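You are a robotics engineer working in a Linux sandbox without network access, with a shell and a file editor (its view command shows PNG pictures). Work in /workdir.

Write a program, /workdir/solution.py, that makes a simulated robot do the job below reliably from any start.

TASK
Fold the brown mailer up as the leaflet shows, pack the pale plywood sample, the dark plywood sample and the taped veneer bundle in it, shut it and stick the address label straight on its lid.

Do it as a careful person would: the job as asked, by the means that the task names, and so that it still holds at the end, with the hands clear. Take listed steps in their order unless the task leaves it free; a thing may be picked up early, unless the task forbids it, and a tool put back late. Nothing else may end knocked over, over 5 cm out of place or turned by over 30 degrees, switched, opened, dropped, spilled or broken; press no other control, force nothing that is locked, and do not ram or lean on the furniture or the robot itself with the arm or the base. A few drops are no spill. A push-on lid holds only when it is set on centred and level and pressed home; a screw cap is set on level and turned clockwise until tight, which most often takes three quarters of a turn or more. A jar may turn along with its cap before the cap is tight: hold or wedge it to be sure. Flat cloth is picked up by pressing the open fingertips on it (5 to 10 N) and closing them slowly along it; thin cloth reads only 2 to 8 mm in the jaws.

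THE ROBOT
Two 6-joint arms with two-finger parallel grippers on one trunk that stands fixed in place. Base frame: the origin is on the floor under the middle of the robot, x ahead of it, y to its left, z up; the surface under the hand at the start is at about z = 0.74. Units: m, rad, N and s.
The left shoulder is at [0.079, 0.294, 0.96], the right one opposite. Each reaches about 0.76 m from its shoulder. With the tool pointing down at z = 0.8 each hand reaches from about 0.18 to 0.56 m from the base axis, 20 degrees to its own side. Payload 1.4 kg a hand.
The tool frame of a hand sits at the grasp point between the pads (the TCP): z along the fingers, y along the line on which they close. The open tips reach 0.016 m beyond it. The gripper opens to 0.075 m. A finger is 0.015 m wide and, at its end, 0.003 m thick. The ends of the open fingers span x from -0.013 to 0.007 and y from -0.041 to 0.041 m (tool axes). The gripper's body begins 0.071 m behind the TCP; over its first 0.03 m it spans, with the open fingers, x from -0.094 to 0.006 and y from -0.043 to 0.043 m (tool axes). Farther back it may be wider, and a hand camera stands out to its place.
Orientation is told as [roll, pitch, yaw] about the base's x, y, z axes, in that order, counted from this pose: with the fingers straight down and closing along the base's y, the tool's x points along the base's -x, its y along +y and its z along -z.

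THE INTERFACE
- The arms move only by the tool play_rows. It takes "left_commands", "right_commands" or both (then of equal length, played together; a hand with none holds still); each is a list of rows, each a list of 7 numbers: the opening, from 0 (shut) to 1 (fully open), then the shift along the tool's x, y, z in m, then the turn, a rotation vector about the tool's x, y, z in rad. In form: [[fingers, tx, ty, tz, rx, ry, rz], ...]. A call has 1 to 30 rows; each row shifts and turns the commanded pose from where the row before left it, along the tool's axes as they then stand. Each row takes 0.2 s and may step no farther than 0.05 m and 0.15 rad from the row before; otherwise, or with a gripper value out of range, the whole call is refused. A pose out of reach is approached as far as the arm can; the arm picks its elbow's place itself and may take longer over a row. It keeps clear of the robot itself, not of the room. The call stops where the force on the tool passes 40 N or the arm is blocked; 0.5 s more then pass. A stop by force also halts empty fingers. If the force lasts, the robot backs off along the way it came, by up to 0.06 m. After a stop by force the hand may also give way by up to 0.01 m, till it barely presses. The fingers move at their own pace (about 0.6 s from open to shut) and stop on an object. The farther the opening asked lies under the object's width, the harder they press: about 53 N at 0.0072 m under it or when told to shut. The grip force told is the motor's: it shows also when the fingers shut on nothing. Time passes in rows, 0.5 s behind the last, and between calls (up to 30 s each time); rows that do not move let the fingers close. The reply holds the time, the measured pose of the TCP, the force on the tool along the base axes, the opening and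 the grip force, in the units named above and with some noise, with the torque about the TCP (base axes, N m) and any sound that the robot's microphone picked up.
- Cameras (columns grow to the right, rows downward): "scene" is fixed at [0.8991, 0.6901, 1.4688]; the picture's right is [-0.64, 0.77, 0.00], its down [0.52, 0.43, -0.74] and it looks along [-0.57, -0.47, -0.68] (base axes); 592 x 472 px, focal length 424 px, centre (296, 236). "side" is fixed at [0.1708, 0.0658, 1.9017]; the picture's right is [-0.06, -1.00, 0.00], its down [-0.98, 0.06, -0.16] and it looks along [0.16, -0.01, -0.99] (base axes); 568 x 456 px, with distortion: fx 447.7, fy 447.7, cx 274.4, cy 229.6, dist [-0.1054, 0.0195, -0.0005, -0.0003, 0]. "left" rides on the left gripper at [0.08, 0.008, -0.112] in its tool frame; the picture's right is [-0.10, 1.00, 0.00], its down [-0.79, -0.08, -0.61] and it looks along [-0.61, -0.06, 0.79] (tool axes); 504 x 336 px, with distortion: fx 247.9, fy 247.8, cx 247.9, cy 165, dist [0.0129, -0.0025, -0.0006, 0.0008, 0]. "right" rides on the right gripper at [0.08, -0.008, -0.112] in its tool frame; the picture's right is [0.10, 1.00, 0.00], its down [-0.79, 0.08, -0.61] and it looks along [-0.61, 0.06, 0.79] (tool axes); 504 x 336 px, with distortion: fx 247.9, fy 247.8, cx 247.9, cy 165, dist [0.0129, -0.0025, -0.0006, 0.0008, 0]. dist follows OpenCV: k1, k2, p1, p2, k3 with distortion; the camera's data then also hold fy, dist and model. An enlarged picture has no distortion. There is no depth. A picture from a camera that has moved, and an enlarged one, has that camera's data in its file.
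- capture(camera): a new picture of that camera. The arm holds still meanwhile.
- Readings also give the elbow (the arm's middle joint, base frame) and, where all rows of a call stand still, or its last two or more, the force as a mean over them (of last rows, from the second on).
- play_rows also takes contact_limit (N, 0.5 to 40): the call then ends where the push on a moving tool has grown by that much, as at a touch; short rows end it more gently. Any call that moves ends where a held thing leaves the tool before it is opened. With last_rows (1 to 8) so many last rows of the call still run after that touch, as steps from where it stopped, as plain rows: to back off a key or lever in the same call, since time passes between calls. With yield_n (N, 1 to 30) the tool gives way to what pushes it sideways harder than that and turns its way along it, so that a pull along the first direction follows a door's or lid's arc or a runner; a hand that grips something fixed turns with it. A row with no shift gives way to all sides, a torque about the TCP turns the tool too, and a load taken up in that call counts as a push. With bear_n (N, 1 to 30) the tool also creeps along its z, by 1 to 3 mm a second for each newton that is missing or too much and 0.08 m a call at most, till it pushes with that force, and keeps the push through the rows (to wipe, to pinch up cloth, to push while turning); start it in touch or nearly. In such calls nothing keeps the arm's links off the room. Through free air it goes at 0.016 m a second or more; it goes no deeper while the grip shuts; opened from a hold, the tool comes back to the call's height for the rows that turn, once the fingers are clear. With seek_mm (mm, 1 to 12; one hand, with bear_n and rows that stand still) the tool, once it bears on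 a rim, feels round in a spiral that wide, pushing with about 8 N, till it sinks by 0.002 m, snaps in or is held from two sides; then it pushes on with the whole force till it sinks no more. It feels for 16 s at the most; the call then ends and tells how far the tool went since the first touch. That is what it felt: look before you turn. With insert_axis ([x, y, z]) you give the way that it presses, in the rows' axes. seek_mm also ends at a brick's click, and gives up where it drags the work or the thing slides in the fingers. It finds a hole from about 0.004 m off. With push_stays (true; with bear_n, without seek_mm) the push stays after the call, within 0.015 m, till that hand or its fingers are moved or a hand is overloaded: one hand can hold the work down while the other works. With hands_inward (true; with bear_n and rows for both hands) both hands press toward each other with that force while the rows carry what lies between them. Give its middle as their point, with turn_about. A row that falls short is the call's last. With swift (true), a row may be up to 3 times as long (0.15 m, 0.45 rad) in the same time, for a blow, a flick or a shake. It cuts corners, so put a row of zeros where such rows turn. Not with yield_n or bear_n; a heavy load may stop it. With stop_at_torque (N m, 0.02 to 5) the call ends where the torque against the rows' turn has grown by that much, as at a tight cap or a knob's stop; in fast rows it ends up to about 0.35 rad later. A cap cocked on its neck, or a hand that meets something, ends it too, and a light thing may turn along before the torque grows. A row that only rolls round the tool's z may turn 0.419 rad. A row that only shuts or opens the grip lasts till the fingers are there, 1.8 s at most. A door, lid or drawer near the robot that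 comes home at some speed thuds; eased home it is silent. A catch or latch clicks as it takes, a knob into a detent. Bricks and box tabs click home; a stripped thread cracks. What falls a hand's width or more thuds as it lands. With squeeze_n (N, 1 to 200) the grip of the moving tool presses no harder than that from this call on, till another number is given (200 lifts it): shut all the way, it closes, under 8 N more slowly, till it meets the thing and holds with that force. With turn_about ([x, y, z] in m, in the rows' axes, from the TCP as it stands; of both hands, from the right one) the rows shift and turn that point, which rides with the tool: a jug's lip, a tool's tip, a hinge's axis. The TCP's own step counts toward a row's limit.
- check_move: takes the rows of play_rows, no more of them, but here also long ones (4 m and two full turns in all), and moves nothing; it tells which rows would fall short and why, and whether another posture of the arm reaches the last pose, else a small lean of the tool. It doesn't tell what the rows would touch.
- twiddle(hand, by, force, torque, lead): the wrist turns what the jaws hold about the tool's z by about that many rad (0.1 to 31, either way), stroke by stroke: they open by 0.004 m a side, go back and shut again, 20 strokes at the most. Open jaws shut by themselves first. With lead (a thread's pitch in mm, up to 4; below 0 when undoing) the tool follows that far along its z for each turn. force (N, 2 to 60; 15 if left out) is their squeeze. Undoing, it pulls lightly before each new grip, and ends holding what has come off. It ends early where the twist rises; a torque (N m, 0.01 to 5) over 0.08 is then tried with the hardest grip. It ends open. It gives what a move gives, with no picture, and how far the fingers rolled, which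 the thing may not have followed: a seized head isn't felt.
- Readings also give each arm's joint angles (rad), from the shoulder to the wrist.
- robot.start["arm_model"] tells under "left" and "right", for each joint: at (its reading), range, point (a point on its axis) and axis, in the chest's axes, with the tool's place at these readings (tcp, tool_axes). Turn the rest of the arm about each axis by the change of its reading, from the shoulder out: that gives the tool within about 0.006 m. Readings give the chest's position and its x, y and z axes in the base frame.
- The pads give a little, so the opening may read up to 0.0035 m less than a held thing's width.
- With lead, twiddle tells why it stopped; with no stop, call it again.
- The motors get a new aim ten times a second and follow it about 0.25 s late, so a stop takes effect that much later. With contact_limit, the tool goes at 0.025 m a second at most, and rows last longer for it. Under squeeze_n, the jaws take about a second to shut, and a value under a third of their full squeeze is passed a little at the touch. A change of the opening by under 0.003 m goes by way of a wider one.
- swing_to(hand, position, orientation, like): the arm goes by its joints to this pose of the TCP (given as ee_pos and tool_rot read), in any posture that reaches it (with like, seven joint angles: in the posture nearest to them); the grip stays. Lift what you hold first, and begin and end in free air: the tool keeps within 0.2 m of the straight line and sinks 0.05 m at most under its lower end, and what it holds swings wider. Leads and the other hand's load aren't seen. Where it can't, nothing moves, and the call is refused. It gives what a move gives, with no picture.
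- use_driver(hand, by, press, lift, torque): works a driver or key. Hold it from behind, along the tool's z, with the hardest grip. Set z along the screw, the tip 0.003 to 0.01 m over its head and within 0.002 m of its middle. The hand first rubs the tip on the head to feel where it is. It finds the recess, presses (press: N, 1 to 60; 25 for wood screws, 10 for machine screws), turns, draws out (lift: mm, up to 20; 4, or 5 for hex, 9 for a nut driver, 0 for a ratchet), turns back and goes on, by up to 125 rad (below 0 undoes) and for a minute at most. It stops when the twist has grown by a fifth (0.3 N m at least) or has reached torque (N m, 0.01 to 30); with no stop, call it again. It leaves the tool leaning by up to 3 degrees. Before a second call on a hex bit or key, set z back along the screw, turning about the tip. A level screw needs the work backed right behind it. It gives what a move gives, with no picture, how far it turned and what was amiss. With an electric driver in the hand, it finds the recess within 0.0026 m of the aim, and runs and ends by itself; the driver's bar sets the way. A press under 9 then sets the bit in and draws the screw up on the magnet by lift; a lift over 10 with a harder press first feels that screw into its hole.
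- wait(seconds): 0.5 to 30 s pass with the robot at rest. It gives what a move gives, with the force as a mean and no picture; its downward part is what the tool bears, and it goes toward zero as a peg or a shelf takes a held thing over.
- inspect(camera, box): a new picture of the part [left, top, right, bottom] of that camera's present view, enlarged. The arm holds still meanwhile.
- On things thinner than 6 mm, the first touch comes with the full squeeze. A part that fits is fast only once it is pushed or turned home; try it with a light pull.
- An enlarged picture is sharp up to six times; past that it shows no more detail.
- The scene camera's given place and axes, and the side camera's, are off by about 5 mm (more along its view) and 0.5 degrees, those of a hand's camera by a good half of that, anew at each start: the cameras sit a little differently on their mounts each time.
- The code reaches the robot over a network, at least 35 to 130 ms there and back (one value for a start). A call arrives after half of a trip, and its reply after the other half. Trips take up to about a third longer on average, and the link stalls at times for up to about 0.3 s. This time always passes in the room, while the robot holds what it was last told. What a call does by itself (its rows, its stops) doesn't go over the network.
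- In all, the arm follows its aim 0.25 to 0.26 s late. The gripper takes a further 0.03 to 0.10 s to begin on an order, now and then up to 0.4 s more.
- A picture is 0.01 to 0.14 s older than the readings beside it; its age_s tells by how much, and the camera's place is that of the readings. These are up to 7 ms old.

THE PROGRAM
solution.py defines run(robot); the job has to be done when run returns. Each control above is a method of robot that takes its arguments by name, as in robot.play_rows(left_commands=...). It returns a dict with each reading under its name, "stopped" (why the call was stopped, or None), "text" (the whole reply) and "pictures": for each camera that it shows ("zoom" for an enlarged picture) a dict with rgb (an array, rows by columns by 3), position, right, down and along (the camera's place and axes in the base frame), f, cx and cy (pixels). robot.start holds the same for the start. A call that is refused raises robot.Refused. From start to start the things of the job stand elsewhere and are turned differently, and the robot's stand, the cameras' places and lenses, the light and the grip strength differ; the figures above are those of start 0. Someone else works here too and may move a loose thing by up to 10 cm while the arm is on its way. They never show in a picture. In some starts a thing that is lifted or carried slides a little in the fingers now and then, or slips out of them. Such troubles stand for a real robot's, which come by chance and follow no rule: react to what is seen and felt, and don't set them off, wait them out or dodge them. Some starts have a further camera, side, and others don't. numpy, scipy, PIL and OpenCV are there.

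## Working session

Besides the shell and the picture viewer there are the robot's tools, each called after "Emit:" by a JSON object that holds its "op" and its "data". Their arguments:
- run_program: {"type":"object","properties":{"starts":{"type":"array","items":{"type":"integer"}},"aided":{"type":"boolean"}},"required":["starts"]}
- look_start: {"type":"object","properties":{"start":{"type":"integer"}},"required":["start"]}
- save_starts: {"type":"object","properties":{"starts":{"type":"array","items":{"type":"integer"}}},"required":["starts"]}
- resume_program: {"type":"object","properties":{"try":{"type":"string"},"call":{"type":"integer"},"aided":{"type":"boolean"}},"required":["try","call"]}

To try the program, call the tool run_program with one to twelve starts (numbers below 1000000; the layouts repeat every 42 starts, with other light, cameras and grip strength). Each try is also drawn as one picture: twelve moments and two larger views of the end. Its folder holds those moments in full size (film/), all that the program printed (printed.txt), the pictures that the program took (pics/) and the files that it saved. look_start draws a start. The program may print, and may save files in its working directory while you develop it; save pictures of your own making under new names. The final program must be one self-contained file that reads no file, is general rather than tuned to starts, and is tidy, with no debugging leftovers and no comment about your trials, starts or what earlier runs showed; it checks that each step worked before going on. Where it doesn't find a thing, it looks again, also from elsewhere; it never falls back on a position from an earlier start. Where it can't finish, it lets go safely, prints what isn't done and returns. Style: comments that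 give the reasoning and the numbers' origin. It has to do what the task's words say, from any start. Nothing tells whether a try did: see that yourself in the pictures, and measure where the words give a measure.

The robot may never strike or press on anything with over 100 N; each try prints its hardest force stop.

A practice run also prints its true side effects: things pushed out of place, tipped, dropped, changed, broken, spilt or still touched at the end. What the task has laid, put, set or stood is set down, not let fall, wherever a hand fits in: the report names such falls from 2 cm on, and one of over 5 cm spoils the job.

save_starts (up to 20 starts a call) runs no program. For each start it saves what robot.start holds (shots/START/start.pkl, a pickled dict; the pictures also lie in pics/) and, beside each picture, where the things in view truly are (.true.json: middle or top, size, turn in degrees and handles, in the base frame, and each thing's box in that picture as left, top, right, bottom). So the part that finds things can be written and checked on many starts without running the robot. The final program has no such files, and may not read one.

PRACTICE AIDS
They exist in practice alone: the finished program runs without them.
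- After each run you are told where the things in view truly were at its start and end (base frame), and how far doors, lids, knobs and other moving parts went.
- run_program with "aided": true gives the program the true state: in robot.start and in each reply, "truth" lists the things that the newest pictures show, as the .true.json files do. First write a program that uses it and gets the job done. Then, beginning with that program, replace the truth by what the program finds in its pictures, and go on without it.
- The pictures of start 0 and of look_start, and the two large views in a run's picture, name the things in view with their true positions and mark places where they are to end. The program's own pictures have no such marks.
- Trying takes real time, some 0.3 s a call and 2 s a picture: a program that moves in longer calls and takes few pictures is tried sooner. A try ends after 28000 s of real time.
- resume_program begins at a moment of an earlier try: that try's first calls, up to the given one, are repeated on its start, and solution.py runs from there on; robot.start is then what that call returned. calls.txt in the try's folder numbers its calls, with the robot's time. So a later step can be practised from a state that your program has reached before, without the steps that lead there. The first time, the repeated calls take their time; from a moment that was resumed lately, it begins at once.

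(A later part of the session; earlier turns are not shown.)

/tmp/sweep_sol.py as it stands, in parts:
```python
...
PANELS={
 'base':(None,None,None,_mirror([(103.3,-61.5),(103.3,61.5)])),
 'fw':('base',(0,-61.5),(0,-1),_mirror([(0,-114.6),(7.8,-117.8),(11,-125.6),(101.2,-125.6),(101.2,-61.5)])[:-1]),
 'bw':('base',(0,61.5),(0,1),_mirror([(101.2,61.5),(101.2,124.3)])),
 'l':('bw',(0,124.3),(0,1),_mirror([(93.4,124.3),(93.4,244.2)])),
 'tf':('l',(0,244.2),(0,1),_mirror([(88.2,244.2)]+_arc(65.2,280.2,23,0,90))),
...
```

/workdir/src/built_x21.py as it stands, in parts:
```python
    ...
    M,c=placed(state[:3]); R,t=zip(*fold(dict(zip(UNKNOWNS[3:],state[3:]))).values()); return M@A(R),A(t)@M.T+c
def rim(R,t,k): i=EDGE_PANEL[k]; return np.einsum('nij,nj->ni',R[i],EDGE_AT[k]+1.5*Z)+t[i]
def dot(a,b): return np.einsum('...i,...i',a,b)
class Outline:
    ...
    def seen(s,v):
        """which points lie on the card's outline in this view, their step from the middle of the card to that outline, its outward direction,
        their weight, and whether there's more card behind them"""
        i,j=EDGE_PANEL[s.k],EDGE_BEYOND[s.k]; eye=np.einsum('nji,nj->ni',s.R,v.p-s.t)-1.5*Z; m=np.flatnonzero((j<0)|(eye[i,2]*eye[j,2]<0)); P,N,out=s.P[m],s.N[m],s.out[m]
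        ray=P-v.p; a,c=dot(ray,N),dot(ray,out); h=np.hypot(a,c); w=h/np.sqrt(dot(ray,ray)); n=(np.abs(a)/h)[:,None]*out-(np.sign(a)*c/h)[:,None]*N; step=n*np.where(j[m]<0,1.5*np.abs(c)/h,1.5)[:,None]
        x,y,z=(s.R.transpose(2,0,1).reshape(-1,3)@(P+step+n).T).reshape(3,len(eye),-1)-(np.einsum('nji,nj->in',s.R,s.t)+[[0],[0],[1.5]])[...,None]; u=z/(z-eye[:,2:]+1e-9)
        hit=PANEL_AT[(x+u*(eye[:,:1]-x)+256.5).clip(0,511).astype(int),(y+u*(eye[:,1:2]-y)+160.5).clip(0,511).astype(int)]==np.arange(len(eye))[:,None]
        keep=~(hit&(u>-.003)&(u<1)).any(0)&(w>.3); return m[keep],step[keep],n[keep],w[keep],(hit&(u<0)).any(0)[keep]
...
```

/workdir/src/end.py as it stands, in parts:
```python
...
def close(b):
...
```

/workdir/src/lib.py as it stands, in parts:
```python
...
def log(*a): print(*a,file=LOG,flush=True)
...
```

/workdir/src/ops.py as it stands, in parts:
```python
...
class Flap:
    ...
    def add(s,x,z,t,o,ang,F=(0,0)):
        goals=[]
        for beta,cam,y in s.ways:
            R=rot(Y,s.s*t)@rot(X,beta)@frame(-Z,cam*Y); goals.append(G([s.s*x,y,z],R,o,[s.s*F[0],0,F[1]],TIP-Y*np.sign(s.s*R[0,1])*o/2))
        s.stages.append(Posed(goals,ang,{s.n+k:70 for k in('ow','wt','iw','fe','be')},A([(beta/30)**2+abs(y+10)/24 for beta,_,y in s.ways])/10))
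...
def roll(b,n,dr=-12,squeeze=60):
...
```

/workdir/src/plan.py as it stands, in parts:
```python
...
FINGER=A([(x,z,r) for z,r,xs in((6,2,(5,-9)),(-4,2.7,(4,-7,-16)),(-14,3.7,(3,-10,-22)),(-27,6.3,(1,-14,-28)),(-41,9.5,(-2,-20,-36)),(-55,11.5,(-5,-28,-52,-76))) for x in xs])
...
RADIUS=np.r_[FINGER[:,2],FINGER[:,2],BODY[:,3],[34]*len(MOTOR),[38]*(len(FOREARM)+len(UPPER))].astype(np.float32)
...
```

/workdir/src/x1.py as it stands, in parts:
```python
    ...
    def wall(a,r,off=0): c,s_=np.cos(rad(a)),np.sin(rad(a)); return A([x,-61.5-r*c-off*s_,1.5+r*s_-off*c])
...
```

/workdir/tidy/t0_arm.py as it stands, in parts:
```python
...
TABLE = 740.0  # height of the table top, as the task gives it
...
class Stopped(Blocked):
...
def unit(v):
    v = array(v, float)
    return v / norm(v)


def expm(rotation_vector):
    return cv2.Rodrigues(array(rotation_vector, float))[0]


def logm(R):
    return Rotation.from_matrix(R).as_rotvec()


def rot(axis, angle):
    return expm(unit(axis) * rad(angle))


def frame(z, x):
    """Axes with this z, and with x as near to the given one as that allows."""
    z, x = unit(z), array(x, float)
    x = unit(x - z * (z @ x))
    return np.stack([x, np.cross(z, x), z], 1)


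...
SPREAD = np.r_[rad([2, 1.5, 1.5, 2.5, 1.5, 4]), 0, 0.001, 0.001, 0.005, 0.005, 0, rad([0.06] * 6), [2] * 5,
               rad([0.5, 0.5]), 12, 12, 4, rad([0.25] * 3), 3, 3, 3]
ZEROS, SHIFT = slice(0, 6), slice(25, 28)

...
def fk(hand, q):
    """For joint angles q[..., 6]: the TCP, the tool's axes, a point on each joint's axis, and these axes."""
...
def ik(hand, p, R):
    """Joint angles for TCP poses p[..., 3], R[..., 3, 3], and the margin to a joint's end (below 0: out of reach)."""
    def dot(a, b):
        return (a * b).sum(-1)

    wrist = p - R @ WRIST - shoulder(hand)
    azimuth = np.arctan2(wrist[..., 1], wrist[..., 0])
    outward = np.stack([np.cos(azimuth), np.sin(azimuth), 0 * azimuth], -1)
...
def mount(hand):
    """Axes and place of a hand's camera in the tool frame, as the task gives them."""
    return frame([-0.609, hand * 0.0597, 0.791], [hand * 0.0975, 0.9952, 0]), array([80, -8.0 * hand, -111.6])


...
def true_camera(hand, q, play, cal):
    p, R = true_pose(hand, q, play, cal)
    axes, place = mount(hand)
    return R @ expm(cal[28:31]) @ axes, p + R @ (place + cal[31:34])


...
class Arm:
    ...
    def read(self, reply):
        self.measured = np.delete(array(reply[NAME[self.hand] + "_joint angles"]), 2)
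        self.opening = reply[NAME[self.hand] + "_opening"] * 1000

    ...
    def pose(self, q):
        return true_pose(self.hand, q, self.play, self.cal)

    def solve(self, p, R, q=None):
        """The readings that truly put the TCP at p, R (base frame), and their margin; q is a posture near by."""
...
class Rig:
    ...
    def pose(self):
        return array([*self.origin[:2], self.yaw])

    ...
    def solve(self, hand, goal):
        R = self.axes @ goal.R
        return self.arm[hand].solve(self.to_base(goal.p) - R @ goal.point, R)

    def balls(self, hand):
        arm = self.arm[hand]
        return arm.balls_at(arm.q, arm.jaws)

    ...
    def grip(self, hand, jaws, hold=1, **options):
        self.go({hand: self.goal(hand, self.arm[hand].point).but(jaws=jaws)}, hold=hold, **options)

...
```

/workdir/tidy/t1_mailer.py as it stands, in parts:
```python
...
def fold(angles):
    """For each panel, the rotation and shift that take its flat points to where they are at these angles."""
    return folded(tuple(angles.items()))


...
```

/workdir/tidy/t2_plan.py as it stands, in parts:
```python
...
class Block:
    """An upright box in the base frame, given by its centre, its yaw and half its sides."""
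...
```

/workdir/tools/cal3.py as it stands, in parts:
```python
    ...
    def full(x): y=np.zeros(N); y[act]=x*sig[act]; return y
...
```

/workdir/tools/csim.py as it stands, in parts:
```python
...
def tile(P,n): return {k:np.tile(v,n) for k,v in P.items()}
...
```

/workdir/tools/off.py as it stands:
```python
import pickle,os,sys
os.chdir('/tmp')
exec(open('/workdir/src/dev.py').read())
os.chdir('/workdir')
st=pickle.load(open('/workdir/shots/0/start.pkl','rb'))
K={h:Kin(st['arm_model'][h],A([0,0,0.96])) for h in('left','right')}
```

```bash
cd /workdir; cat src/plan.py
```

```text
# ---- room for the hands ----
def half_planes(poly):
    hull=cv2.convexHull(A(poly,np.float32))[:,0]; d=np.roll(hull,-1,0)-hull; n=d[:,::-1]*[1,-1]/norm(d,axis=1)[:,None]
    return n.astype(np.float32),(n*hull).sum(1).astype(np.float32)
SIDES={n:half_planes(p[3]) for n,p in PANELS.items()}
# a finger as balls: x, z, radius (half its thickness there)
FINGER=A([(x,z,r) for z,r,xs in((6,2,(5,-9)),(-4,2.7,(4,-7,-16)),(-14,3.7,(3,-10,-22)),(-27,6.3,(1,-14,-28)),(-41,9.5,(-2,-20,-36)),(-55,11.5,(-5,-28,-52,-76))) for x in xs])
BODY=A([(x,y,-76,14) for x in(-80,-56,-32,-8) for y in(-31,0,31)]+[(-44,0,z,32) for z in(-108,-140,-172)]+[(82,0,-114,22),(50,0,-121,12),(20,0,-125,12)],float)
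FOREARM=np.linspace(0,1,6)[:,None]; MOTOR=A([[45],[68]]); UPPER=A([[.5],[.75]])
RADIUS=np.r_[FINGER[:,2],FINGER[:,2],BODY[:,3],[34]*len(MOTOR),[38]*(len(FOREARM)+len(UPPER))].astype(np.float32)
BEHIND=TIP[2]-np.r_[FINGER[:,1],FINGER[:,1],BODY[:,2],[-180]*len(MOTOR),[-250]*(len(FOREARM)+len(UPPER))]
WANT=np.clip(.11*BEHIND,1,20).astype(np.float32)
BULK=BEHIND>50
def balls(h,q,opening):
    p,R,O,W=fk(h,q); f=np.vstack([np.c_[FINGER[:,0],s*(opening/2+FINGER[:,2]),FINGER[:,1]] for s in(1,-1)]+[BODY[:,:3]])
    return np.concatenate([p[...,None,:]+f@np.swapaxes(R,-1,-2),O[...,4:5,:]-h*MOTOR*W[...,4:5,:],O[...,2:3,:]+FOREARM*(O[...,3:4,:]-O[...,2:3,:]),O[...,1:2,:]+UPPER*(O[...,2:3,:]-O[...,1:2,:])],-2).astype(np.float32)
class Block:
    def __init__(s,centre,yaw,half): s.c=A(centre,np.float32); s.R=rot(Z,yaw).astype(np.float32); s.half=A(half,np.float32)
    def away(s,P): return norm(np.maximum(np.abs((P-s.c)@s.R)-s.half,0),axis=-1)
CHEST=Block([0,0,885],0,[180,420,60])
def off_chest(h,q,opening):
    """the hand's clearance from the chest, as a share of what is wanted. The robot guards that by its own readings, so q is as read"""
    return ((CHEST.away(balls(h,q,opening))-RADIUS)/WANT)[...,BEHIND<200].min(-1)
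def room(b,B,ang,touch=(),detail=False,metric=False,WANT=WANT):
    """the least clearance of each set of balls B, as a share of what is wanted; the finger ends may touch the panels in touch"""
    gaps={'table':B[...,2]-TABLE,**{n:k.away(B) for n,k in b.blocks.items()}}; P=B.reshape(-1,3).T
    for n,(R,t) in fold(ang).items():
        side,reach=SIDES[n]; W=b.M@R@np.c_[np.r_[side.T,[0*reach]],Z]; d=W.T.astype(np.float32)@P-((b.c+b.M@t)@W+[*reach,1.5]).astype(np.float32)[:,None]
        gaps[n]=(np.sqrt(np.maximum(d[:-1].max(0),0)**2+d[-1]**2)-1.5).reshape(B.shape[:-1])
    for n in gaps.keys()&touch: gaps[n][...,BEHIND<touch[n]]=999
    if metric: return np.minimum.reduce(list(gaps.values())).min(-1)
    if detail: return {n:(round(float(((g-RADIUS)/WANT).min()),1),int(BEHIND[((g-RADIUS)/WANT).argmin()])) for n,g in gaps.items() if ((g-RADIUS)/WANT).min()<1}
    return ((np.minimum.reduce(list(gaps.values()))-RADIUS)/WANT).min(-1)
def apart(B,C,part=BULK):
    """the gap between each arm B[k] and the other arm C"""
    if not B.size: return np.zeros(B.shape[:-2])
    B=B[...,part,:]; C=C[part]; d=(B*B).sum(-1)[...,None]+(C*C).sum(-1)-2*B@C.T
    return (np.sqrt(np.maximum(d,0))-RADIUS[part,None]-RADIUS[part]).min((-1,-2))
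def cramp(share): return np.where(share<.3,np.inf,4*np.maximum(1.3-share,0)**2)
def crowd(gap): return np.where(gap<25,np.inf,(np.maximum(70-gap,0)/25)**2)
def rate(b,h,p,R,opening,ang,touch=(),pt=TIP):
    """joint angles, balls and cost of poses with the tool point pt at p; the cost is infinite where the arm can't be"""
    R=b.M@R; q,m=ik(h,b.c+p@b.M.T-R@pt-b.arm[h].cal[25:28],R); qr=q-b.arm[h].cal[:6]; m=deg(np.minimum(np.minimum(qr-LIM[:,0],LIM[:,1]-qr).min(-1),m+.05))
    ok=m>4; B=np.zeros((len(q),len(RADIUS),3),np.float32); cost=np.full(len(q),np.inf)
    if ok.any(): B[ok]=balls(h,q[ok],opening)+b.arm[h].cal[25:28].astype(np.float32); cost[ok]=cramp(room(b,B[ok],ang,touch))+(np.maximum(18-m[ok],0)/10)**2
    near=(cost<np.inf)&(B[:,BEHIND<200,0].min(-1,initial=999)<250)
    if near.any(): cost[near]+=cramp(off_chest(h,qr[near],opening))
    return q,B,cost
POSES=A([aim(t,az,r) for t in range(0,85,12) for az in np.arange(0,360,360/max(1,round(30*np.sin(rad(t))))) for r in range(0,360,15)])
class Stage:
    """a place of the finger tips, the creases' angles at that moment, and how much of the fingers may touch which panels"""
    fresh=False
    def __init__(s,p,ang,touch=(),opening=0,like=None): s.p=A(p,float); s.ang=ang; s.touch=touch; s.opening=opening; s.like=like
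    def place(s,R): return s.p+0*R[:,0],s.like(R) if s.like else np.zeros(len(R))
END=A([(x,y*r,z,r) for x,z,r in [(5,13.5,1.4),(-2,13.5,1.4),*FINGER[:14]] for y in(1,-1)],np.float32)
class Contact(Stage):
    """the shut fingers lie against the outer face of panel n at its point x, y, or gap short of it, with their tip or else their flank"""
    def __init__(s,n,x,y,ang,gap=0,also=(),most=13):
        s.R,t=fold(ang)[n]; s.at=A([x,y,0]); s.n=s.R[:,2]; s.gap=gap; s.most=most
        Stage.__init__(s,s.R@s.at+t,ang,{k:60 for k in(n,*also)})
    def off(s,R):
        L=(s.at+(END[:,:3]-TIP)@np.swapaxes(s.R.T@R,1,2)).astype(np.float32).reshape(-1,3); r=np.tile(END[:,3],len(R))
        over=np.any([(SIDES[k][0]@L[:,:2].T-SIDES[k][1][:,None]).max(0)<r for k in s.touch],0)
        return np.where(over,L[:,2]+r,0).reshape(len(R),-1).max(1,initial=0)
    def place(s,R): off=s.off(R); return s.p-(off+s.gap)[:,None]*s.n,np.where(off<s.most,(np.maximum(off-4,0)/(.3*s.most))**2,np.inf)
class Posed(Stage):
    """a stage of a few fixed ways of doing a step; goals has one goal for each way"""
    def __init__(s,goals,ang,touch=(),like=0): s.goals=goals; s.p=goals[0].p; s.ang=ang; s.touch=touch; s.opening=goals[0].g; s.like=like
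def choices(b,h,stages):
    """for each stage the goals that this hand can take, their balls and cost, and the cost of coming from each goal of the stage before"""
    out=[]; before=None
    for s in stages:
        if isinstance(s,Posed): R=A([g.R for g in s.goals]); p=A([g.p+g.R@(TIP-g.pt) for g in s.goals]); like=s.like+np.zeros(len(R))
        else: R=POSES[ik(h,b.c+b.M@s.p-b.M@POSES@TIP,b.M@POSES)[1]>0]; p,like=s.place(R) if len(R) else(R[:,0],A([]))
        k=np.flatnonzero(like<np.inf); q,B,c=rate(b,h,p[k],R[k],s.opening,s.ang,s.touch); c+=like[k]; keep=np.argsort(c)[:min(400,(c<np.inf).sum())]
        if not len(keep): return None
        k,q=k[keep],q[keep]; goals=[s.goals[i] if isinstance(s,Posed) else G(p[i],R[i],s.opening) for i in k]; step=None
        if s.fresh and before: step=np.zeros((len(before[0]),len(k)))
        elif before:
            turn=deg(np.arccos(np.clip((before[1].reshape(-1,9)@R[k].reshape(-1,9).T-1)/2,-1,1)))
            step=np.where(before[0][:,None]==k,0,np.inf) if isinstance(s,Posed) else np.where(turn<33,turn/30+(turn/25)**2,np.inf)
            swing=np.abs(before[2][:,None]-q[:,3:]).max(-1); step+=np.where(swing<1.2,(np.maximum(swing-.4,0)/.25)**2,np.inf)
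        out.append((goals,B[keep],c[keep],step)); before=k,R[k],q[:,3:]
    return out
def chain(options,other=None,held=99):
    """the cheapest way through the stages (Viterbi): its cost and the goal at each"""
    total=None; back=[]
    for i,(_,B,c,step) in enumerate(options):
        if step is not None: t=total[:,None]+step; back.append(t.argmin(0)); c=c+t.min(0)
        if other is not None and i<held: ok=c<np.inf; c=c.copy(); c[ok]+=crowd(apart(B[ok],other))
        total=c
    way=[total.argmin()]
    for j in back[::-1]: way.append(j[way[-1]])
    return total.min(),[o[0][i] for o,i in zip(options,way[::-1])]
SPOTS=A([(x,y,4.5) for x in(-66,-44,-22,0,22,44,66) for y in(-44,-22,0,22,33,44)])
LEAN=A([aim(t,az,r) for t in(0,14,26,36,46,52) for az in range(0,360,15) for r in(0,180) if t or not r]); LEANS={o:LEAN for o in(40,56,72)}
def holders(b,h,stages,near,most=40):
    """ways for a hand to press on the base through these stages, the better and unlike ones first"""
    found=[]; angs=list({str(s.ang):s.ang for s in stages}.values()); angs.sort(key=lambda a:-sum(a.values())); angs.append({n:a+20*(n[1:] in('fe','be') and a>45) for n,a in angs[0].items()}); tips=A([b.c+b.M@s.p for s in stages],np.float32)
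    for o,R in LEANS.items():
        p=np.repeat(SPOTS,len(R),0); R=np.tile(R,(len(SPOTS),1,1)); q,B,c=rate(b,h,p,R,o,angs[0],{'base':20}); worst=np.zeros(len(c))
        c+=near(p,o)+(1+R[:,2,2])*8; ok=np.flatnonzero(c<np.inf)
        c[ok]+=(np.maximum(110-(norm(B[ok][:,BULK,None]-tips,axis=-1).min(-1)-RADIUS[BULK]).min(-1),0)/25)**2; ok=ok[np.argsort(c[ok])[:500]]
        for ang in angs: worst[ok]=np.maximum(worst[ok],cramp(room(b,B[ok],ang,{'base':20})))
        found+=[(c[i]+2*worst[i],G(p[i],R[i],o),B[i]) for i in ok if worst[i]<np.inf]
    out=[]
    for f in sorted(found,key=lambda f:f[0]):
        if all(np.abs(f[2]-e[2])[BEHIND<200].max()>45 for e in out): out.append(f)
        if len(out)==most: break
    return out
class Handle:
    """a grip from above on the front wall or a back ear, by which that wall is set to the angles up"""
    def __init__(s,n,up,x,y,beta,cam): s.n,s.up,s.x,s.y,s.beta,s.cam=n,up,x,y,beta,cam; s.wall='fw' if n=='fw' else 'bw'
    def __repr__(s): return f'{s.n}/{s.x},{s.y}/{s.beta}/{s.cam}'
    def goal(s,ang,o=0,back=0,F=(0,0,0)):
        k=-1 if s.n=='fw' else 1; R,t=fold(ang)[s.n]; Q=rot(R[:,2],np.sign(s.x)*s.beta)@frame(-k*R[:,1],s.cam*R[:,0])
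        g=G(R@[s.x,k*s.y,1.5]+t-back*Q[:,2],Q,o,F); g.handle=s; return g
    def states(s,ang):
        """the creases' angles on the way up"""
        steps=int(abs(s.up[s.wall]-ang[s.wall])/18)+1
        return [bent(ang,**{k:ang[k]+(a-ang[k])*i/steps for k,a in s.up.items()}) for i in range(steps+1)]
    def eased(s,ang):
        """the angles through which the wall is let back to where it will rest"""
        top=bent(ang,**s.up)
        if s.n=='fw': return [bent(top,fw=min(top['fw'],max(ang['fw'],87)))]*3
        return [bent(top,bw=a) for a in np.linspace(top['bw'],max(ang['bw'],sprung(top['bw'])),3)]
    def path(s,ang,o=3):
        """pairs of goal and angles: above the grip, at it, up with the wall, and away again"""
        A0,*rest=s.states(ang)
        return [(s.goal(A0,28,d),A0) for d in(55,0)]+[(s.goal(e,o),e) for e in rest]+[(s.goal(e,28,55),e) for e in s.eased(ang)[::2]]
def handle_stages(ang,n,up):
    if n=='fw': spots=[(x,98,abs(x)/40-.8) for x in(-62,-32,32,62)]; betas=range(-50,51,10); upright=0
    else: s=1 if n[0]=='r' else -1; spots=[(s*132,98,0),(s*142,96,.2),(s*143,83,.5)]; upright=(ang['bw']+up['bw'])/2-90; betas=range(-130,31,5)
    ways,like=zip(*[(Handle(n,up,x,y,beta,cam),k+((beta-upright)/40)**2) for x,y,k in spots for beta in betas for cam in(1,-1) if abs(beta-upright)<60]); paths=[w.path(ang) for w in ways]
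    return [Posed([p[i][0] for p in paths],e,{n:60},A(like)/len(paths[0])) for i,(_,e) in enumerate(paths[0])]
def handles(b,h,stages,n,up,most=30):
    """ways for a hand to hold the mailer from above by its front wall or a back ear, through these stages"""
    own=handle_stages(b.ang,n,up); rated=[rate(b,h,A([g.p for g in s.goals]),A([g.R for g in s.goals]),s.opening,s.ang,s.touch) for s in own]
    B=rated[-3][1]; c=rated[-3][2].copy(); worst=np.max([r[2] for r in rated],0); ok=np.flatnonzero(worst<np.inf)
    if not len(ok): return []
    for ang in {str(s.ang):s.ang for s in stages}.values(): c[ok]=np.maximum(c[ok],cramp(room(b,B[ok],bent(ang,**up),{n:60})))
    c+=worst+own[0].like*len(own)
    return [(c[i],own[-3].goals[i],B[i]) for i in np.argsort(c)[:most] if c[i]<np.inf]
def by_front(angle): return 'fw',{'fw':angle,'tilt':0}
def by_ear(n,angle=90): return n,{'bw':angle,n:88}
def team(b,stages,near,best=(np.inf,),held=99):
    """which hand works and in what poses, and how the other holds the base down"""
    for h in NAME:
        options=choices(b,h,stages)
        if not options: continue
        alone=chain(options)[0]
        if alone>=best[0]: continue
        for c,g,B in holders(b,-h,stages[:held],near) if callable(near) else handles(b,-h,stages,*near):
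            if c+alone>=best[0]: break
            total,Rs=chain(options,B,held)
            if c+total<best[0]: best=c+total,h,g,stages,Rs
    return best
def travel(b,h,g,opening=None,load=0):
    """takes a hand to a goal in free air: straight by the joints if that is clear, else by way of one or two other postures"""
    a=b.arm[h]; R=b.M@g.R if isinstance(g,G) else None; o=a.g if opening is None else opening; rng=np.random.default_rng(0)
    q1=g if R is None else a.solve(b.c+b.M@g.p-R@g.pt,R,ik(h,b.c+b.M@g.p-R@g.pt,R)[0])[0]; other=b.balls(-h)
    def free(Q,least):
        B=balls(h,Q+a.cal[:6],max(o,a.g))+a.cal[25:28].astype(np.float32); share=np.minimum.reduce([room(b,B,b.ang,WANT=np.maximum(WANT,least)),off_chest(h,Q,max(o,a.g)),(apart(B,other,BEHIND>15)-10)/45])
        if load:
            p,R,_,_=fk(h,Q+a.cal[:6]); L=(p+R@TIP+a.cal[25:28]).astype(np.float32)[...,None,:]+0*B; share=np.minimum(share,(room(b,L,b.ang,metric=True)-load)/10)
        return share
    u=np.linspace(0,1,17)[1:-1,None,None]
    def clear(q0,q1,s0,s1):
        far=want*2.5*np.abs(q1-q0).max(-1); need=np.minimum(np.minimum(s0-.1+u[...,0]*far,s1-.1+(1-u[...,0])*far),want)
        return (free(q0+u*(q1-q0),least)>=need).all(0)
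    d=lambda p,q:norm(p-q,axis=-1); way=None
    for want,least in((2.6,9),(1.6,9),(1.1,9),(.7,9),(.7,1))[not b.wary:]:
        ends=free(A([a.q,q1]),least)
        if clear(a.q[None],q1[None],*ends)[0]: way=[q1]; break
        V=np.clip(a.q+rng.random((500,1))*(q1-a.q)+rng.normal(0,1,(500,6))*rng.uniform(.1,.7,(500,1))-[0,.2,.2,0,0,0],LIM[:,0]+.1,LIM[:,1]-.1)
        V=V[free(V,least)>want][:160]; first=clear(a.q,V,ends[0],2); last=clear(V,q1,2,ends[1])
        pairs=sorted((d(a.q,V[i])+d(V[i],V[j])+d(V[j],q1)+.3*(i!=j),i,j) for i in np.flatnonzero(first) for j in np.flatnonzero(last))
        way=next(([V[i],V[j],q1] for _,i,j in pairs[:150] if i==j or clear(V[i][None],V[j][None],2,2)[0]),None)
        if way: break
    else: raise Blocked(f'no way {NAME[h]} {ends} {first.sum()} {last.sum()}')
    b.joints({h:way},o)
    if a.astray or np.abs(a.qm-a.q).max()>.025: b.anchor(h)
```

```bash
cd /workdir; sed -n 1,30p src/lib.py | cut -c1-260; echo ...; sed -n 95,205p src/lib.py | cut -c1-330; cat tools/mock.py
```

```text
import numpy as np, cv2, time, copy, pickle, os, re
from scipy.spatial.transform import Rotation as Rot
from functools import lru_cache
from scipy.sparse import coo_matrix
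from scipy.sparse.csgraph import dijkstra
np.set_printoptions(precision=1,suppress=True,linewidth=200)
A=np.array; rad=np.radians; deg=np.degrees; norm=np.linalg.norm
START=int((os.path.basename(os.getcwd())+'start0').split('start')[1]); VAR=START//42
LOG=open('log.txt','w'); REC=open('rec.pkl','wb')
def log(*a): print(*a,file=LOG,flush=True)
def unit(v): v=A(v,float); return v/norm(v)
def expm(v): return cv2.Rodrigues(A(v,float))[0]
def logm(R): return Rot.from_matrix(R).as_rotvec()
def rot(ax,d): return expm(unit(ax)*rad(d))
def frame(z,x):
    z=unit(z); x=unit(A(x,float)-z*(z@A(x,float))); return np.stack([x,np.cross(z,x),z],1)
def dirv(tilt,az): return A([np.sin(rad(tilt))*np.cos(rad(az)),np.sin(rad(tilt))*np.sin(rad(az)),-np.cos(rad(tilt))])
def aim(tilt,az,roll=0):
    """tool pointing toward az, tilt from straight down; roll 0 has the camera underneath/behind, +90 on the left of the pointing way"""
    return frame(dirv(tilt,az),dirv(tilt-90,az))@rot(Z,roll)
X,Y,Z=np.eye(3)
TIP=A([2.,0,15]); KJ=A([80,80,80,10,10,10.]); DEAD=rad([.24,.68,.42,.3,.4,.4]); TABLE=740.; GIVE=A([.001,.001,.0008,.006,.006,.006])
LIM=A([[-2.583,3.019],[-1.536,2.059],[.035,3.054],[-1.536,1.536],[.035,3.107],[-2.059,2.059]])
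LEFT,RIGHT=-1,1; NAME={LEFT:'left',RIGHT:'right'}
L1,L2,L3,KINK,WRIST=264.,252.3,73.5,.2405,A([44.,0,167.])
class Short(Exception): pass
class Blocked(Short): pass
class Stopped(Blocked): pass
def fk(h,q):
    """place and axes of the tool, and a point on each joint's axis and that axis, for joint angles q[...,6]"""
...
    def set(s,x,y,yaw): s.c=A([x,y,TABLE]); s.yaw=yaw; s.M=rot(Z,yaw)
    def into(s,g,pose):
        """a goal given in the frame of a thing at this pose, in the mailer's frame"""
        M=s.M.T@rot(Z,pose[2]); return g.but(p=s.M.T@([*pose[:2],TABLE]-s.c)+M@g.p,R=M@g.R,F=M@g.F)
    def world(s,x,y,yaw): return (*(s.c+s.M@[x,y,0])[:2],s.yaw+yaw)
    def at(s,h,pt=TIP):
        p,R=s.arm[h].pose(s.arm[h].qm-s.arm[h].bend); return s.M.T@(p+R@pt-s.c)
    def axes(s,h): return s.M.T@s.arm[h].pose(s.arm[h].qm-s.arm[h].bend)[1]
    def goal(s,h,pt=TIP):
        a=s.arm[h]; p,R=a.pose(a.q); return G(s.M.T@(p+R@pt-s.c),s.M.T@R,a.g,s.M.T@a.F,pt)
    def need(s,h):
        """the further force that would bring the tool point to its goal"""
        a=s.arm[h]; p,R,O,W=fk(h,a.q); J=np.cross(W,p+R@a.pt-O); C=J.T@(J/KJ[:,None])/1000+1.5*np.eye(3)
        return s.M.T@np.linalg.solve(C,s.M@(s.goal(h,a.pt).p-s.at(h,a.pt)))
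    def go(s,T,v=40,tag='',hold=0,w=0.12,rows=1,tries=1,**k):
        T={h:(g if isinstance(g,list) else [g]) for h,g in T.items()}
        seq={h:[] for h in T}; cur={h:s.arm[h].state() for h in T}
        for i in range(max(map(len,T.values()))):
            n=rows; leg={}
            for h,gs in T.items():
                g=gs[min(i,len(gs)-1)]; c=cur[h]; p,R=s.arm[h].pose(c['q']); p=p+R@g.pt
                dp=s.c+s.M@g.p-p; dr=logm(R.T@s.M@g.R); dF=s.M@g.F-c['F']; leg[h]=(g,p,R,dp,dr,dF,c['F'],c['g'],c['pt'])
                n=max(n,int(np.ceil(max(norm(dp)/v,norm(dr)/w,norm(dF)/5)-1e-3)))
            for h,(g,p,R,dp,dr,dF,F0,g0,pt0) in leg.items():
                for j in range(1,n+1):
                    u=j/n; c=cur[h]; Q=R@expm(dr*u); P=p+dp*u; q,m=s.arm[h].solve(P-Q@g.pt,Q,c['q'])
                    if m<-.03: raise Short(f'{tag} {h} ik {deg(m):.0f} leg {i} {deg(q).round()}')
                    pn,Rn,O,W=fk(h,q); F=F0+dF*u; play=np.clip(c['play']+2*(q-c['q']),-DEAD,DEAD)
                    J=np.cross(W,pn+Rn@(pt0+(g.pt-pt0)*u)-O); tau=J@F/1000; tau*=min(1,92/(norm(tau*(1/KJ+GIVE)@J)+1e-6))
                    qc=np.clip(q+play+c['trim']+tau*(1/KJ+GIVE),LIM[:,0]+.01,LIM[:,1]-.01)
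                    cur[h]=dict(q=q,bend=tau*GIVE,trim=c['trim'],qc=qc,F=F,play=play,pt=g.pt,g=g0+(g.g-g0)*u); seq[h].append(cur[h])
        for h in seq: seq[h]+=[seq[h][-1]]*hold
        others={h:s.goal(h,a.pt) for h,a in s.arm.items() if h not in T and a.F.any()}
        try: s.play(seq,tag,**k)
        except Stopped:
            tries+=.75*(tries>0 and 'left the tool' in s.last['text'])
            if tries<1: raise
            if others: s.go(others,tries=.9)
            left={h:g[int(np.argmin([norm(e.p-s.at(h,e.pt)) for e in g])):] for h,g in T.items()}; s.go(left,v=v*.7,tag=tag,hold=hold,w=w,tries=tries-1,**k)
    def exact(s,h,g,within=1.2,**k):
        """goes to a goal in free air and takes out what the joints' friction leaves"""
        s.go({h:g},**k); a=s.arm[h]
        for _ in range(4):
            if max(norm(s.at(h,pt)-s.goal(h,pt).p) for pt in(TIP+Y*a.g/2,TIP-Y*a.g/2))<within: break
            e=np.clip(a.q-a.qm,-.02,.02); s.play({h:[dict(a.state(),trim=a.trim+e,qc=a.qc+e)]},'')
    def grip(s,h,g,hold=1,**k):
        a=s.arm[h]; s.go({h:s.goal(h,a.pt).but(g=g)},hold=hold,**k)
    def joints(s,Q,g=None,tag=''):
        seq={}
        for h,way in Q.items():
            a=s.arm[h]; q0,play=a.q,a.play; seq[h]=[]
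            for q in np.atleast_2d(way):
                play=np.clip(play+2*(q-q0),-DEAD,DEAD); n=int(np.ceil(np.abs(q-q0).max()/.1))
                seq[h]+=[dict(q=v,qc=v+play,F=np.zeros(3),play=play,bend=np.zeros(6),trim=np.zeros(6),pt=TIP,g=a.g if g is None else g) for v in np.linspace(q0,q,n+1)[1:]]; q0=q
        n=max(map(len,seq.values()))
        if n: s.play({h:v+v[-1:]*(n-len(v)) for h,v in seq.items() if v},tag)
    def anchor(s,h):
        """rows are relative; after one that fell short, a swing to the present pose makes the commanded pose known again"""
        a=s.arm[h]; p,R,_,_=fk(h,a.qc); before=a.qm-a.qc
        try: s.last={**s.last,**s.r.swing_to(hand=NAME[h],position=list(p/1000),orientation=list(Rot.from_matrix(R@np.diag([-1,1,-1])).as_euler('xyz')),like=list(np.insert(a.qc,2,0)))}
        except s.r.Refused as e: a.read(s.last); a.rest(); a.astray=True; return log('anchor refused',e)
        a.read(s.last); a.astray=False; log('anchor',s.last['t'],deg(before),deg(a.qm-a.qc),s.last['stopped'] or '')
    def balls(s,h): a=s.arm[h]; return balls(h,a.q+a.cal[:6],a.g)+a.cal[25:28].astype(np.float32)
    def play(s,seq,tag,**k):
        T=seq; h=list(T)[0]
        steps=[]; first=prev={h:s.arm[h].state() for h in T}
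        for i in range(len(seq[h])):
            ends={h:(fk(h,prev[h]['qc']),fk(h,seq[h][i]['qc'])) for h in T}
            n=int(np.ceil(max(max(norm(b[0]-a[0])/48,norm(logm(a[1].T@b[1]))/.145,1e-3) for a,b in ends.values())))
            for j in range(1,n+1): steps.append({h:dict(seq[h][i],qc=prev[h]['qc']+(seq[h][i]['qc']-prev[h]['qc'])*j/n) for h in T})
            prev={h:seq[h][i] for h in T}
        for i in range(0,len(steps),30):
            kw={NAME[h]+'_commands':[] for h in T}
            for st in steps[i:i+30]:
                for h,c in st.items():
                    a=s.arm[h]; p,R,_,_=fk(h,a.qc); p1,R1,_,_=fk(h,c['qc']); a.__dict__.update(c)
                    kw[NAME[h]+'_commands'].append([float(np.clip(c['g']/75,0,1)),*(R.T@(p1-p)/1000),*logm(R.T@R1)])
            s.last=s.r.play_rows(**kw,**k); s.truth()
            for a in s.arm.values(): a.read(s.last)
            extra=[l for l in s.last['text'].split('\n') if len(l)>100 or not l.startswith(('t:','left_','right_','chest','left joints','right joints','stops so far'))]
            if extra: log('   !!',' | '.join(extra)[:400])
            reset=any('commanded pose is now' in l for l in extra)
            text=s.last['text']; s.clicks+='click' in text
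            if reset:
                for h in s.arm: s.arm[h].rest(); s.anchor(h)
                s.last['text']=text
            pickle.dump((tag,{**{h:a.state() for h,a in s.arm.items()},'th':s.th,'ang':s.real,'box':(*s.c[:2],s.yaw)},{a:b for a,b in s.last.items() if a!='pictures'}),REC); REC.flush()
            if reset: s.show(tag,T); log('   q',deg(s.arm[h].qm).round()); raise Stopped('stopped')
            short=re.findall(r'(left|right) hand out of reach.*?row (\d+).*?short by ([\d.]+) m',s.last['text'])
            if short:
                k=i+min(int(row) for _,row,_ in short)-1
                for h in T:
                    a=s.arm[h]; a.__dict__.update(steps[k]); before=steps[k-1][h] if k else first[h]; lack=max([float(m)*1000 for n,_,m in short if n==NAME[h]],default=0)
                    a.qc=a.qc+(before['qc']-a.qc)*min(1,lack/(norm(fk(h,a.qc)[0]-fk(h,before['qc'])[0])+1e-6)); a.astray=a.astray or lack>0
                s.show(tag,T)
                if all(norm(s.arm[h].F)>3 for h in T): return
                for h in T:
                    if s.arm[h].astray: s.arm[h].rest(); s.anchor(h)
                raise Blocked('short')
        if tag: s.show(tag,T)
    def show(s,tag='',T=(LEFT,RIGHT)):
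        o=f"{tag} {s.last['t']}"; f=lambda v:' '.join(f'{x:.0f}' for x in v)
        for h in T:
            a=s.arm[h]; t=s.at(h,a.pt)
            o+=f" {NAME[h][0].upper()}[{f(t)}] d[{f(t-s.goal(h,a.pt).p)}] F[{f(s.M.T@a.force)}]"+(f" o{a.opening:.0f}" if a.opening>.5 else '')
        if 'brown mailer' in s.th:
            m=s.th['brown mailer']; t=f" box[{f(s.M.T@(A(m['centre'])*1000-s.c))}]{m['yaw']-s.yaw:.0f}/{m['tilt']}".replace('-0','0')
            if t!=getattr(s,'bt',''): o+=t
            s.bt=t
        old=getattr(s,'shown',{}); log(o.replace('-0','0'),' '.join(f'{k}={v:.0f}' for k,v in sorted(s.real.items()) if abs(v-old.get(k,0))>1.9))
        s.shown={k:(v if abs(v-old.get(k,0))>1.9 else old.get(k,0)) for k,v in s.real.items()}
# smoke test of solution.py on an ideal robot: mock.py START
import os,sys,pickle,json,glob
s0=int(sys.argv[1]); os.makedirs(f'/tmp/m_start{s0}',exist_ok=True); os.chdir(f'/tmp/m_start{s0}'); exec(open(os.environ.get('SOL','/workdir/solution.py')).read())
class Mock:
    Refused=Exception
    def __init__(s):
        s.start=pickle.load(open(f'/workdir/shots/{s0%42}/start.pkl','rb')); s.t=0; s.n=0
        s.start['truth']=[t for f in glob.glob(f'/workdir/shots/{s0%42}/pics/*.true.json') for t in json.load(open(f))['things']]
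        if 0:
            for h in NAME: s.start[NAME[h]+'_joint angles']=np.insert(CMD[h]['qc'],2,0)
            s.start['truth']=[]; ANG.update(CMD['ang'])
        s.pose={h:fk(h,np.delete(A(s.start[NAME[h]+'_joint angles']),2))[:2] for h in NAME}; s.l=dict(s.start,text='',stopped=None,truth=[]); s.l['text']='t: 0'
    def play_rows(s,**k):
        for h in NAME:
            p,R=s.pose[h]
            for r in k.get(NAME[h]+'_commands',[]): p=p+R@A(r[1:4])*1000; R=R@expm(r[4:]); s.l[NAME[h]+'_opening']=r[0]*.075
            s.pose[h]=p,R; s.l[NAME[h]+'_joint angles']=np.insert(ik(h,p,R)[0],2,0)
        s.t+=.5+.2*max(len(k.get(n+'_commands',[])) for n in NAME.values()); s.l['t']=round(s.t,1); return dict(s.l)
    def capture(s,camera): return dict(s.l,pictures=s.start['pictures'])
    def inspect(s,**k): return dict(s.l)
    def wait(s,seconds): return dict(s.l)
    def swing_to(s,**k): return dict(s.l)
Rig.need=lambda s,h:A([0,0,1e-6]); Rig.at=lambda s,h,pt=TIP:s.goal(h,pt).p
ANG={k:0 for k in(*PANELS,'tilt')}; ANG.update({a.split('=')[0]:float(a.split('=')[1]) for a in sys.argv[2:]}); _tr=Rig.truth
_b=Rig.box
def _box(s):
    if not hasattr(s,'boxed'): _b(s); s.boxed=1
Rig.box=_box
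def after(name,f):
    old=globals()[name]
    def new(b,*a,**k):
        g=old(b,*a,**k); yield next(g); next(g,None); b.latched.add(a[0]); b.ang=bent(b.ang,**f(*a))
    globals()[name]=new
after('roll',lambda n:dict({n+k:a for k,a in LATCHED.items()},fw=87,bw=84))
_tk=take_ear
def take_ear(b,h,*a):
    try: _tk(b,h,*a)
    except Short as e:
        if str(e)!='ear slips': raise
fit_sheet=lambda *a:(A([2,1,0,-4,1,3,0.]),1); Rig.axes=lambda s,h:s.goal(h).R
def look(b): b.truth(); log('ANG',b.last['t'],A([*b.c[:2],b.yaw]).round())
def survey(b):
    b.box(); b.joints({h:WATCH for h in NAME},75); T={n.split()[0]:A([t['centre'][0]*1000,t['centre'][1]*1000,t['yaw']]) for n,t in b.th.items() if 'sample' in n or 'bundle' in n or n=='address label'}
    for n,k in zip(SAMPLES,('pale','dark','taped')): note(b,n,T[k])
    note_label(b,T['address']); views=[View(p) for c,p in m.start['pictures'].items() if c in b.fixed]; st=m.start
    for v in views: mask_arms(v,{h:(np.delete(A(st[NAME[h]+'_joint angles']),2),75,0) for h in NAME})
    known=footprint(b,25)|np.any([k.away(GRID*[1,1,0]+k.c*Z)<(55 if n=='feeder' else 30) for n,k in b.blocks.items()],0)|((GRID[...,0]<590)&(GRID[...,0]>200)&(np.abs(GRID[...,1]-40)<600)); b.blocks['clutter']=Clutter(views,known)
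_sv=survey
def survey(b):
    _sv(b)
    if os.environ.get('FROM'):
        l=pickle.load(open(glob.glob(f"/workdir/runs/{os.environ['FROM']}_start{s0}/fits.pkl")[0],'rb')); b.set(*l['pose']); c=b.blocks['clutter']; c.gap=l['clutter'].astype(np.float32); c.table=l['table']
_rt=retreat
def retreat(b):
    if not os.path.exists('state.pkl'): pickle.dump({k:v for k,v in b.__dict__.items() if k not in('r','last','cams')},open('state.pkl','wb'))
    if os.environ.get('STOP','1')=='1': raise KeyboardInterrupt
    _rt(b)
if os.path.exists('state.pkl'): os.remove('state.pkl')
label_on=lambda b,p,*a:(A(p),1); seek=lambda *a:0; snap=lambda *a:None; find_label=lambda v:(0,0); fit_label=lambda v,p:(B.things['label'],1)
_rd=Arm.read
def _r(s,l): _rd(s,l); s.opening=47 if abs(s.opening-40)<.1 else s.opening
Arm.read=_r; _i=Rig.__init__
def _init(s,r): global B; B=s; _i(s,r)
Rig.__init__=_init
m=Mock(); t0=time.time()
try: run(m)
except KeyboardInterrupt: log('FAIL',[l for l in open('log.txt') if l.startswith('STEP')][-1:])
print('start',s0,'time',round(m.t),'cpu',round(time.time()-t0)); print(''.join(l[:170].rstrip()+'\n' for l in open('log.txt') if l.startswith(tuple(os.environ.get('SHOW','FAIL,RETRY,END,plan,transfer,label').split(',')))))
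```

```bash
cd /workdir; cat > tidy/t3_pictures.py <<'EOF'
# ======================================================================================================================
# Pictures and edges
# ======================================================================================================================

GREEN = array([98, 123, 100.0])  # each picture is balanced so that the table top has this colour


class View:
    """A picture and its camera, which is at p with axes R. spread is the doubt of that: 3 turns and 3 shifts."""

    def __init__(self, picture):
        self.p, self.R = array(picture["position"]) * 1000, frame(picture["along"], picture["right"])
        self.spread = np.r_[[rad(0.5)] * 3, 5, 5, 5]  # the task's figures for a fixed camera
        self.focal = array([picture["f"], picture.get("fy", picture["f"])])
        self.centre = array([picture["cx"], picture["cy"]])
        self.distortion = picture.get("dist", np.zeros(5))
        rgb = picture["rgb"].astype(np.float32)
        some = rgb[::4, ::4].reshape(-1, 3)
        green = some[(some[:, 1] > 1.1 * some[:, 0]) & (some[:, 1] > 1.05 * some[:, 2]) & (some[:, 1] > 45)]
        if len(green) > 150:
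            rgb = rgb * (GREEN / np.median(green, 0)).astype(np.float32)
        self.rgb = cv2.GaussianBlur(rgb, (0, 0), 0.7)  # against the grain
        self.size = array(rgb.shape[1::-1])
        self.open = np.ones(rgb.shape[:2], np.uint8)  # the pixels that nothing hides
        self.q = self.play = None  # the arm's state, for a hand's camera

    def moved(self, error):
        return expm(error[:3]) @ self.R, self.p + error[3:]

    def pixel(self, P, camera=None):
        """Where the points P are in the picture; camera is another pose (R, p) for it."""
        R, p = camera or (self.R, self.p)
        rays = (P - p) @ R
        U = (rays[..., :2] / np.maximum(rays[..., 2:], 5)).clip(-1.6, 1.6)
        k1, k2, p1, p2, _ = self.distortion
        if k1:
            x, y = U[..., 0], U[..., 1]
            square = x * x + y * y
            radial = 1 + k1 * square + k2 * square * square
            U = np.stack([x * radial + 2 * p1 * x * y + p2 * (square + 2 * x * x),
                          y * radial + p1 * (square + 2 * y * y) + 2 * p2 * x * y], -1)
        return U * self.focal + self.centre

    def sample(self, U, image=None):
        return cv2.remap(self.rgb if image is None else image, U[..., 0].astype(np.float32),
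                         U[..., 1].astype(np.float32), cv2.INTER_LINEAR, borderMode=cv2.BORDER_REPLICATE)

    def within(self, U):
        return ((U > 3) & (U < self.size - 4)).all(-1)

    def shows(self, P, U):
        """Whether the points P, at the pixels U, are in front of the camera and not hidden."""
        ahead = (P - self.p) @ self.R[:, 2] > 0.55 * norm(P - self.p, axis=-1)
        unhidden = self.sample(U[None] if U.ndim == 2 else U, self.open).reshape(U.shape[:-1]) > 0
        return self.within(U) & ahead & unhidden

    def hide(self, P):
        cv2.fillConvexPoly(self.open, cv2.convexHull(self.pixel(P).reshape(-1, 2).astype(np.int32)), 0)

    def normals(self, P, along, outward, camera=None):
        """The pixels of the edge points P and the edges' outward normals there."""
        U = self.pixel(P, camera)
        tangents = self.pixel(P + along, camera) - U
        N = tangents[:, ::-1] * [1, -1] / np.maximum(norm(tangents, axis=1), 1e-6)[:, None]
        return U, N * np.sign(dot(self.pixel(P + outward, camera) - U, N))[:, None]

    def find_edges(self, U, N, reach, contrast, fits, least):
        """Searches up to reach pixels from U along the normals N: which points have an edge, and where it is.

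        contrast(fall, inner) scores the fall of colour over 2 pixels; fits(inner, outer) tests the colours 3 pixels
        to either side.
        """
        offsets = np.arange(-reach - 3, reach + 3.1, 0.5)
        lines = U[:, None] + offsets[:, None] * N[:, None]
        colours = self.sample(lines)
        inner, outer = colours[:, :-12], colours[:, 12:]
        allowed = fits(inner, outer) & self.within(lines[:, 6:-6])
        off, found = peaks(offsets[6:-6], contrast(colours[:, 4:-8] - colours[:, 8:-4], inner), allowed, reach, least)
        return found, U + off[:, None] * N


def peaks(offsets, steps, allowed, reach, least):
    """Where on each line the step is strongest, nearer ones preferred, and which lines have one above least."""
    scores = np.where(allowed, steps, 0) * np.exp(-0.5 * (offsets / reach) ** 2)
    line, best = np.arange(len(scores)), np.clip(scores.argmax(1), 1, len(offsets) - 2)
    before, top, after = steps[line, best - 1], steps[line, best], steps[line, best + 1]
    vertex = 0.5 * (before - after) / np.minimum(before - 2 * top + after, -1e-6)  # of the parabola through these
    return offsets[best] + 0.5 * np.clip(vertex, -1, 1), scores[line, best] > least


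# Colours are told by ratios, which the light changes little. Card and wood are redder than green, the table is
# greener than red, and the label and its feeder have no hue.

def light(colour):
    return colour[..., 0] + colour[..., 1] + colour[..., 2] + 30


def warmth(colour):
    return (colour[..., 0] - colour[..., 1]) / light(colour)


def yellowness(colour):
    return (colour[..., 0] - colour[..., 2]) / light(colour)


def is_card(colour):
    return (warmth(colour) > 0.01) & (yellowness(colour) > 0.065) & (colour[..., 0] > 70)


def is_wood(colour):
    return (warmth(colour) > -0.005) & (yellowness(colour) > 0.05)


def is_table(colour):
    return (warmth(colour) < -0.04) & (colour[..., 1] > 1.08 * colour[..., 2])


def is_white(colour, least=125):
    return (colour.min(-1) > least) & (np.abs(yellowness(colour)) < 0.05)


def is_dark(colour):
    return (colour.max(-1) < 125) & (warmth(colour) > -0.035) & (yellowness(colour) < 0.03)


def robust_step(J, residuals, x, prior, scale):
    """The step from x that lessens the residuals, those beyond scale counting less and less, and its information.

    prior is the information on x about 0. Neighbouring edge points err alike, so each counts a quarter.
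    """
    step = 0 * x
    for _ in range(4):
        weights = 0.25 / (1 + ((residuals + J @ step) / scale) ** 2) ** 1.5 / scale ** 2
        information = J.T @ (J * weights[:, None])
        step = -np.linalg.solve(information + prior, J.T @ (weights * residuals) + prior @ x)
    return step, information


def settle(misfit, x, prior, scale):
    """Robust least squares of misfit(x). Gives the new x, the residuals and the information that they add."""
    residuals, nudges = misfit(x), 1e-3 / np.sqrt(np.diag(prior))
    J = np.stack([(misfit(x + e * nudge) - residuals) / nudge for e, nudge in zip(np.eye(len(x)), nudges)], 1)
    step, information = robust_step(J, residuals, x, prior, scale)
    return x + step, residuals + J @ step, information


def prior_of(*spreads):
    return np.diag(1 / np.concatenate(spreads) ** 2.0)


def placed(P, pose, z=TABLE):
    """Points of a thing that has this pose at height z, in the base frame."""
    return P @ rot(Z, pose[2]).T + [pose[0], pose[1], z]


# The balls of each limb: two fingers, the slide, the motor, the camera, the wrist, the forearm and the upper arm.
LIMBS = np.split(np.arange(len(RADIUS) + 2), np.cumsum([len(FINGER), len(FINGER), 12, 3, 3, 2, len(ON_FOREARM)]))


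def hide_arm(view, arm):
    """Marks the pixels that an arm may cover, limb by limb."""
    q = arm.measured + arm.cal[ZEROS]
    B = np.r_[balls(arm.hand, q, arm.opening), fk(arm.hand, q)[2][1:3]] + arm.cal[SHIFT]
    far = norm(B - view.p, axis=1)
    radii = np.r_[RADIUS, 55, 55] + np.minimum(0.05 * far, 16)
    ring = array([[np.cos(a), np.sin(a)] for a in rad(np.arange(0, 360, 30))]) @ view.R[:, :2].T
    for limb in LIMBS:
        ahead = limb[((B[limb] - view.p) @ view.R[:, 2] > radii[limb]) & (far[limb] > 60)]
        if len(ahead):
            view.hide(B[ahead, None] + radii[ahead, None, None] * ring)


# ======================================================================================================================
# The flat blank, and what it tells about the cameras and the arms
# ======================================================================================================================

SLOTS = [[(x * 95.4, y * 20), (x * 99.8, y * 20), (x * 99.8, y * 45.5), (x * 95.4, y * 45.5)]
         for x in (1, -1) for y in (1, -1)]  # in the base, for the tabs of the inner walls


def inside(outline, P):
    """Whether the points P lie within an outline: a ray from them crosses an odd number of its sides."""
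    starts = array(outline, float)
    ends = np.roll(starts, -1, 0)
    sides, x, y = ends - starts, P[:, :1], P[:, 1:2]
    crossing = starts[:, 0] + (y - starts[:, 1]) * sides[:, 0] / np.where(sides[:, 1] == 0, 1e-9, sides[:, 1])
    return (((starts[:, 1] > y) != (ends[:, 1] > y)) & (x < crossing)).sum(1) % 2 == 1


def on_card(P):
    return np.any([inside(panel[3], P) for panel in PANELS.values()], 0) & ~np.any([inside(s, P) for s in SLOTS], 0)


def borders():
    """Points 5 mm apart along each panel's border: their panel's number, their place and their outward normal."""
    rows = []
    for number, (name, (_, _, _, outline)) in enumerate(PANELS.items()):
        for ring in [outline] + SLOTS * (name == "base"):
            for start, end in zip(array(ring, float), np.roll(array(ring, float), -1, 0)):
                length = norm(end - start)
                if length < 3:
                    continue
                count = max(1, int(length / 5))
                P = start + (end - start) * ((np.arange(count) + 0.5) / count)[:, None]
                outward = array([end[1] - start[1], start[0] - end[0]]) / length
                if inside(ring, P[:1] + 0.3 * outward)[0] == (ring is outline):
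                    outward = -outward
                rows += [(number, (*p, 0), (*outward, 0)) for p in P]
    return map(array, zip(*rows))


BORDER_PANEL, BORDER, BORDER_OUT = borders()
CUT = ~on_card(BORDER + 1.2 * BORDER_OUT)  # the cut edges, as against the creases


def blank_edges(pose):
    """The upper cut edges of the flat blank in the base frame, and their outward normals."""
    return placed(BORDER[CUT] + 3 * Z, pose), BORDER_OUT[CUT] @ rot(Z, pose[2]).T


def match_blank(view, pose, camera, reach):
    """Which cut edges of the flat blank are found, where, and their normals. Slits count once the fit is close."""
    P, outward = blank_edges(pose)
    U, N = view.normals(P, np.cross(Z, outward), outward, camera)
    found, E = view.find_edges(U, N, reach, lambda fall, inner: fall[..., 0] / (inner[..., 0] + 20),
                               lambda inner, outer: is_card(inner) & (is_table(outer) | is_card(outer) & (reach < 5)),
                               0.06)
    return found, E[found], N[found]


def find_blank(views):
    """The pose of the flat blank, and a score up to 1.

    Its shape is slid and turned over the pictures as laid on the table, then fitted to the edges together with the
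    cameras' errors.
    """
    cells = np.stack(np.meshgrid(np.arange(-100, 1000, 5), np.arange(-650, 650, 5), [TABLE], indexing="ij"), -1)[:, :, 0]
    votes = 0
    for view in views:
        U = view.pixel(cells)
        colours, seen = view.sample(U), view.within(U) & ((cells - view.p) @ view.R[:, 2] > 50)
        votes = votes + (is_card(colours) * 1.0 - is_table(colours)) * seen
    votes = np.clip(votes, -1, 1).astype(np.float32)
    patch = np.stack(np.meshgrid(*[np.arange(-350, 351, 5.0)] * 2, indexing="ij"), -1)
    card = on_card(patch.reshape(-1, 2)).reshape(patch.shape[:2]).astype(np.float32)
    template, middle, matches = 2 * card - cv2.dilate(card, np.ones((13, 13))), len(patch) // 2, []
    for yaw in range(0, 360, 3):
        scores = cv2.matchTemplate(votes, turned(template, yaw), cv2.TM_CCORR)
        i, j = np.unravel_index(scores.argmax(), scores.shape)
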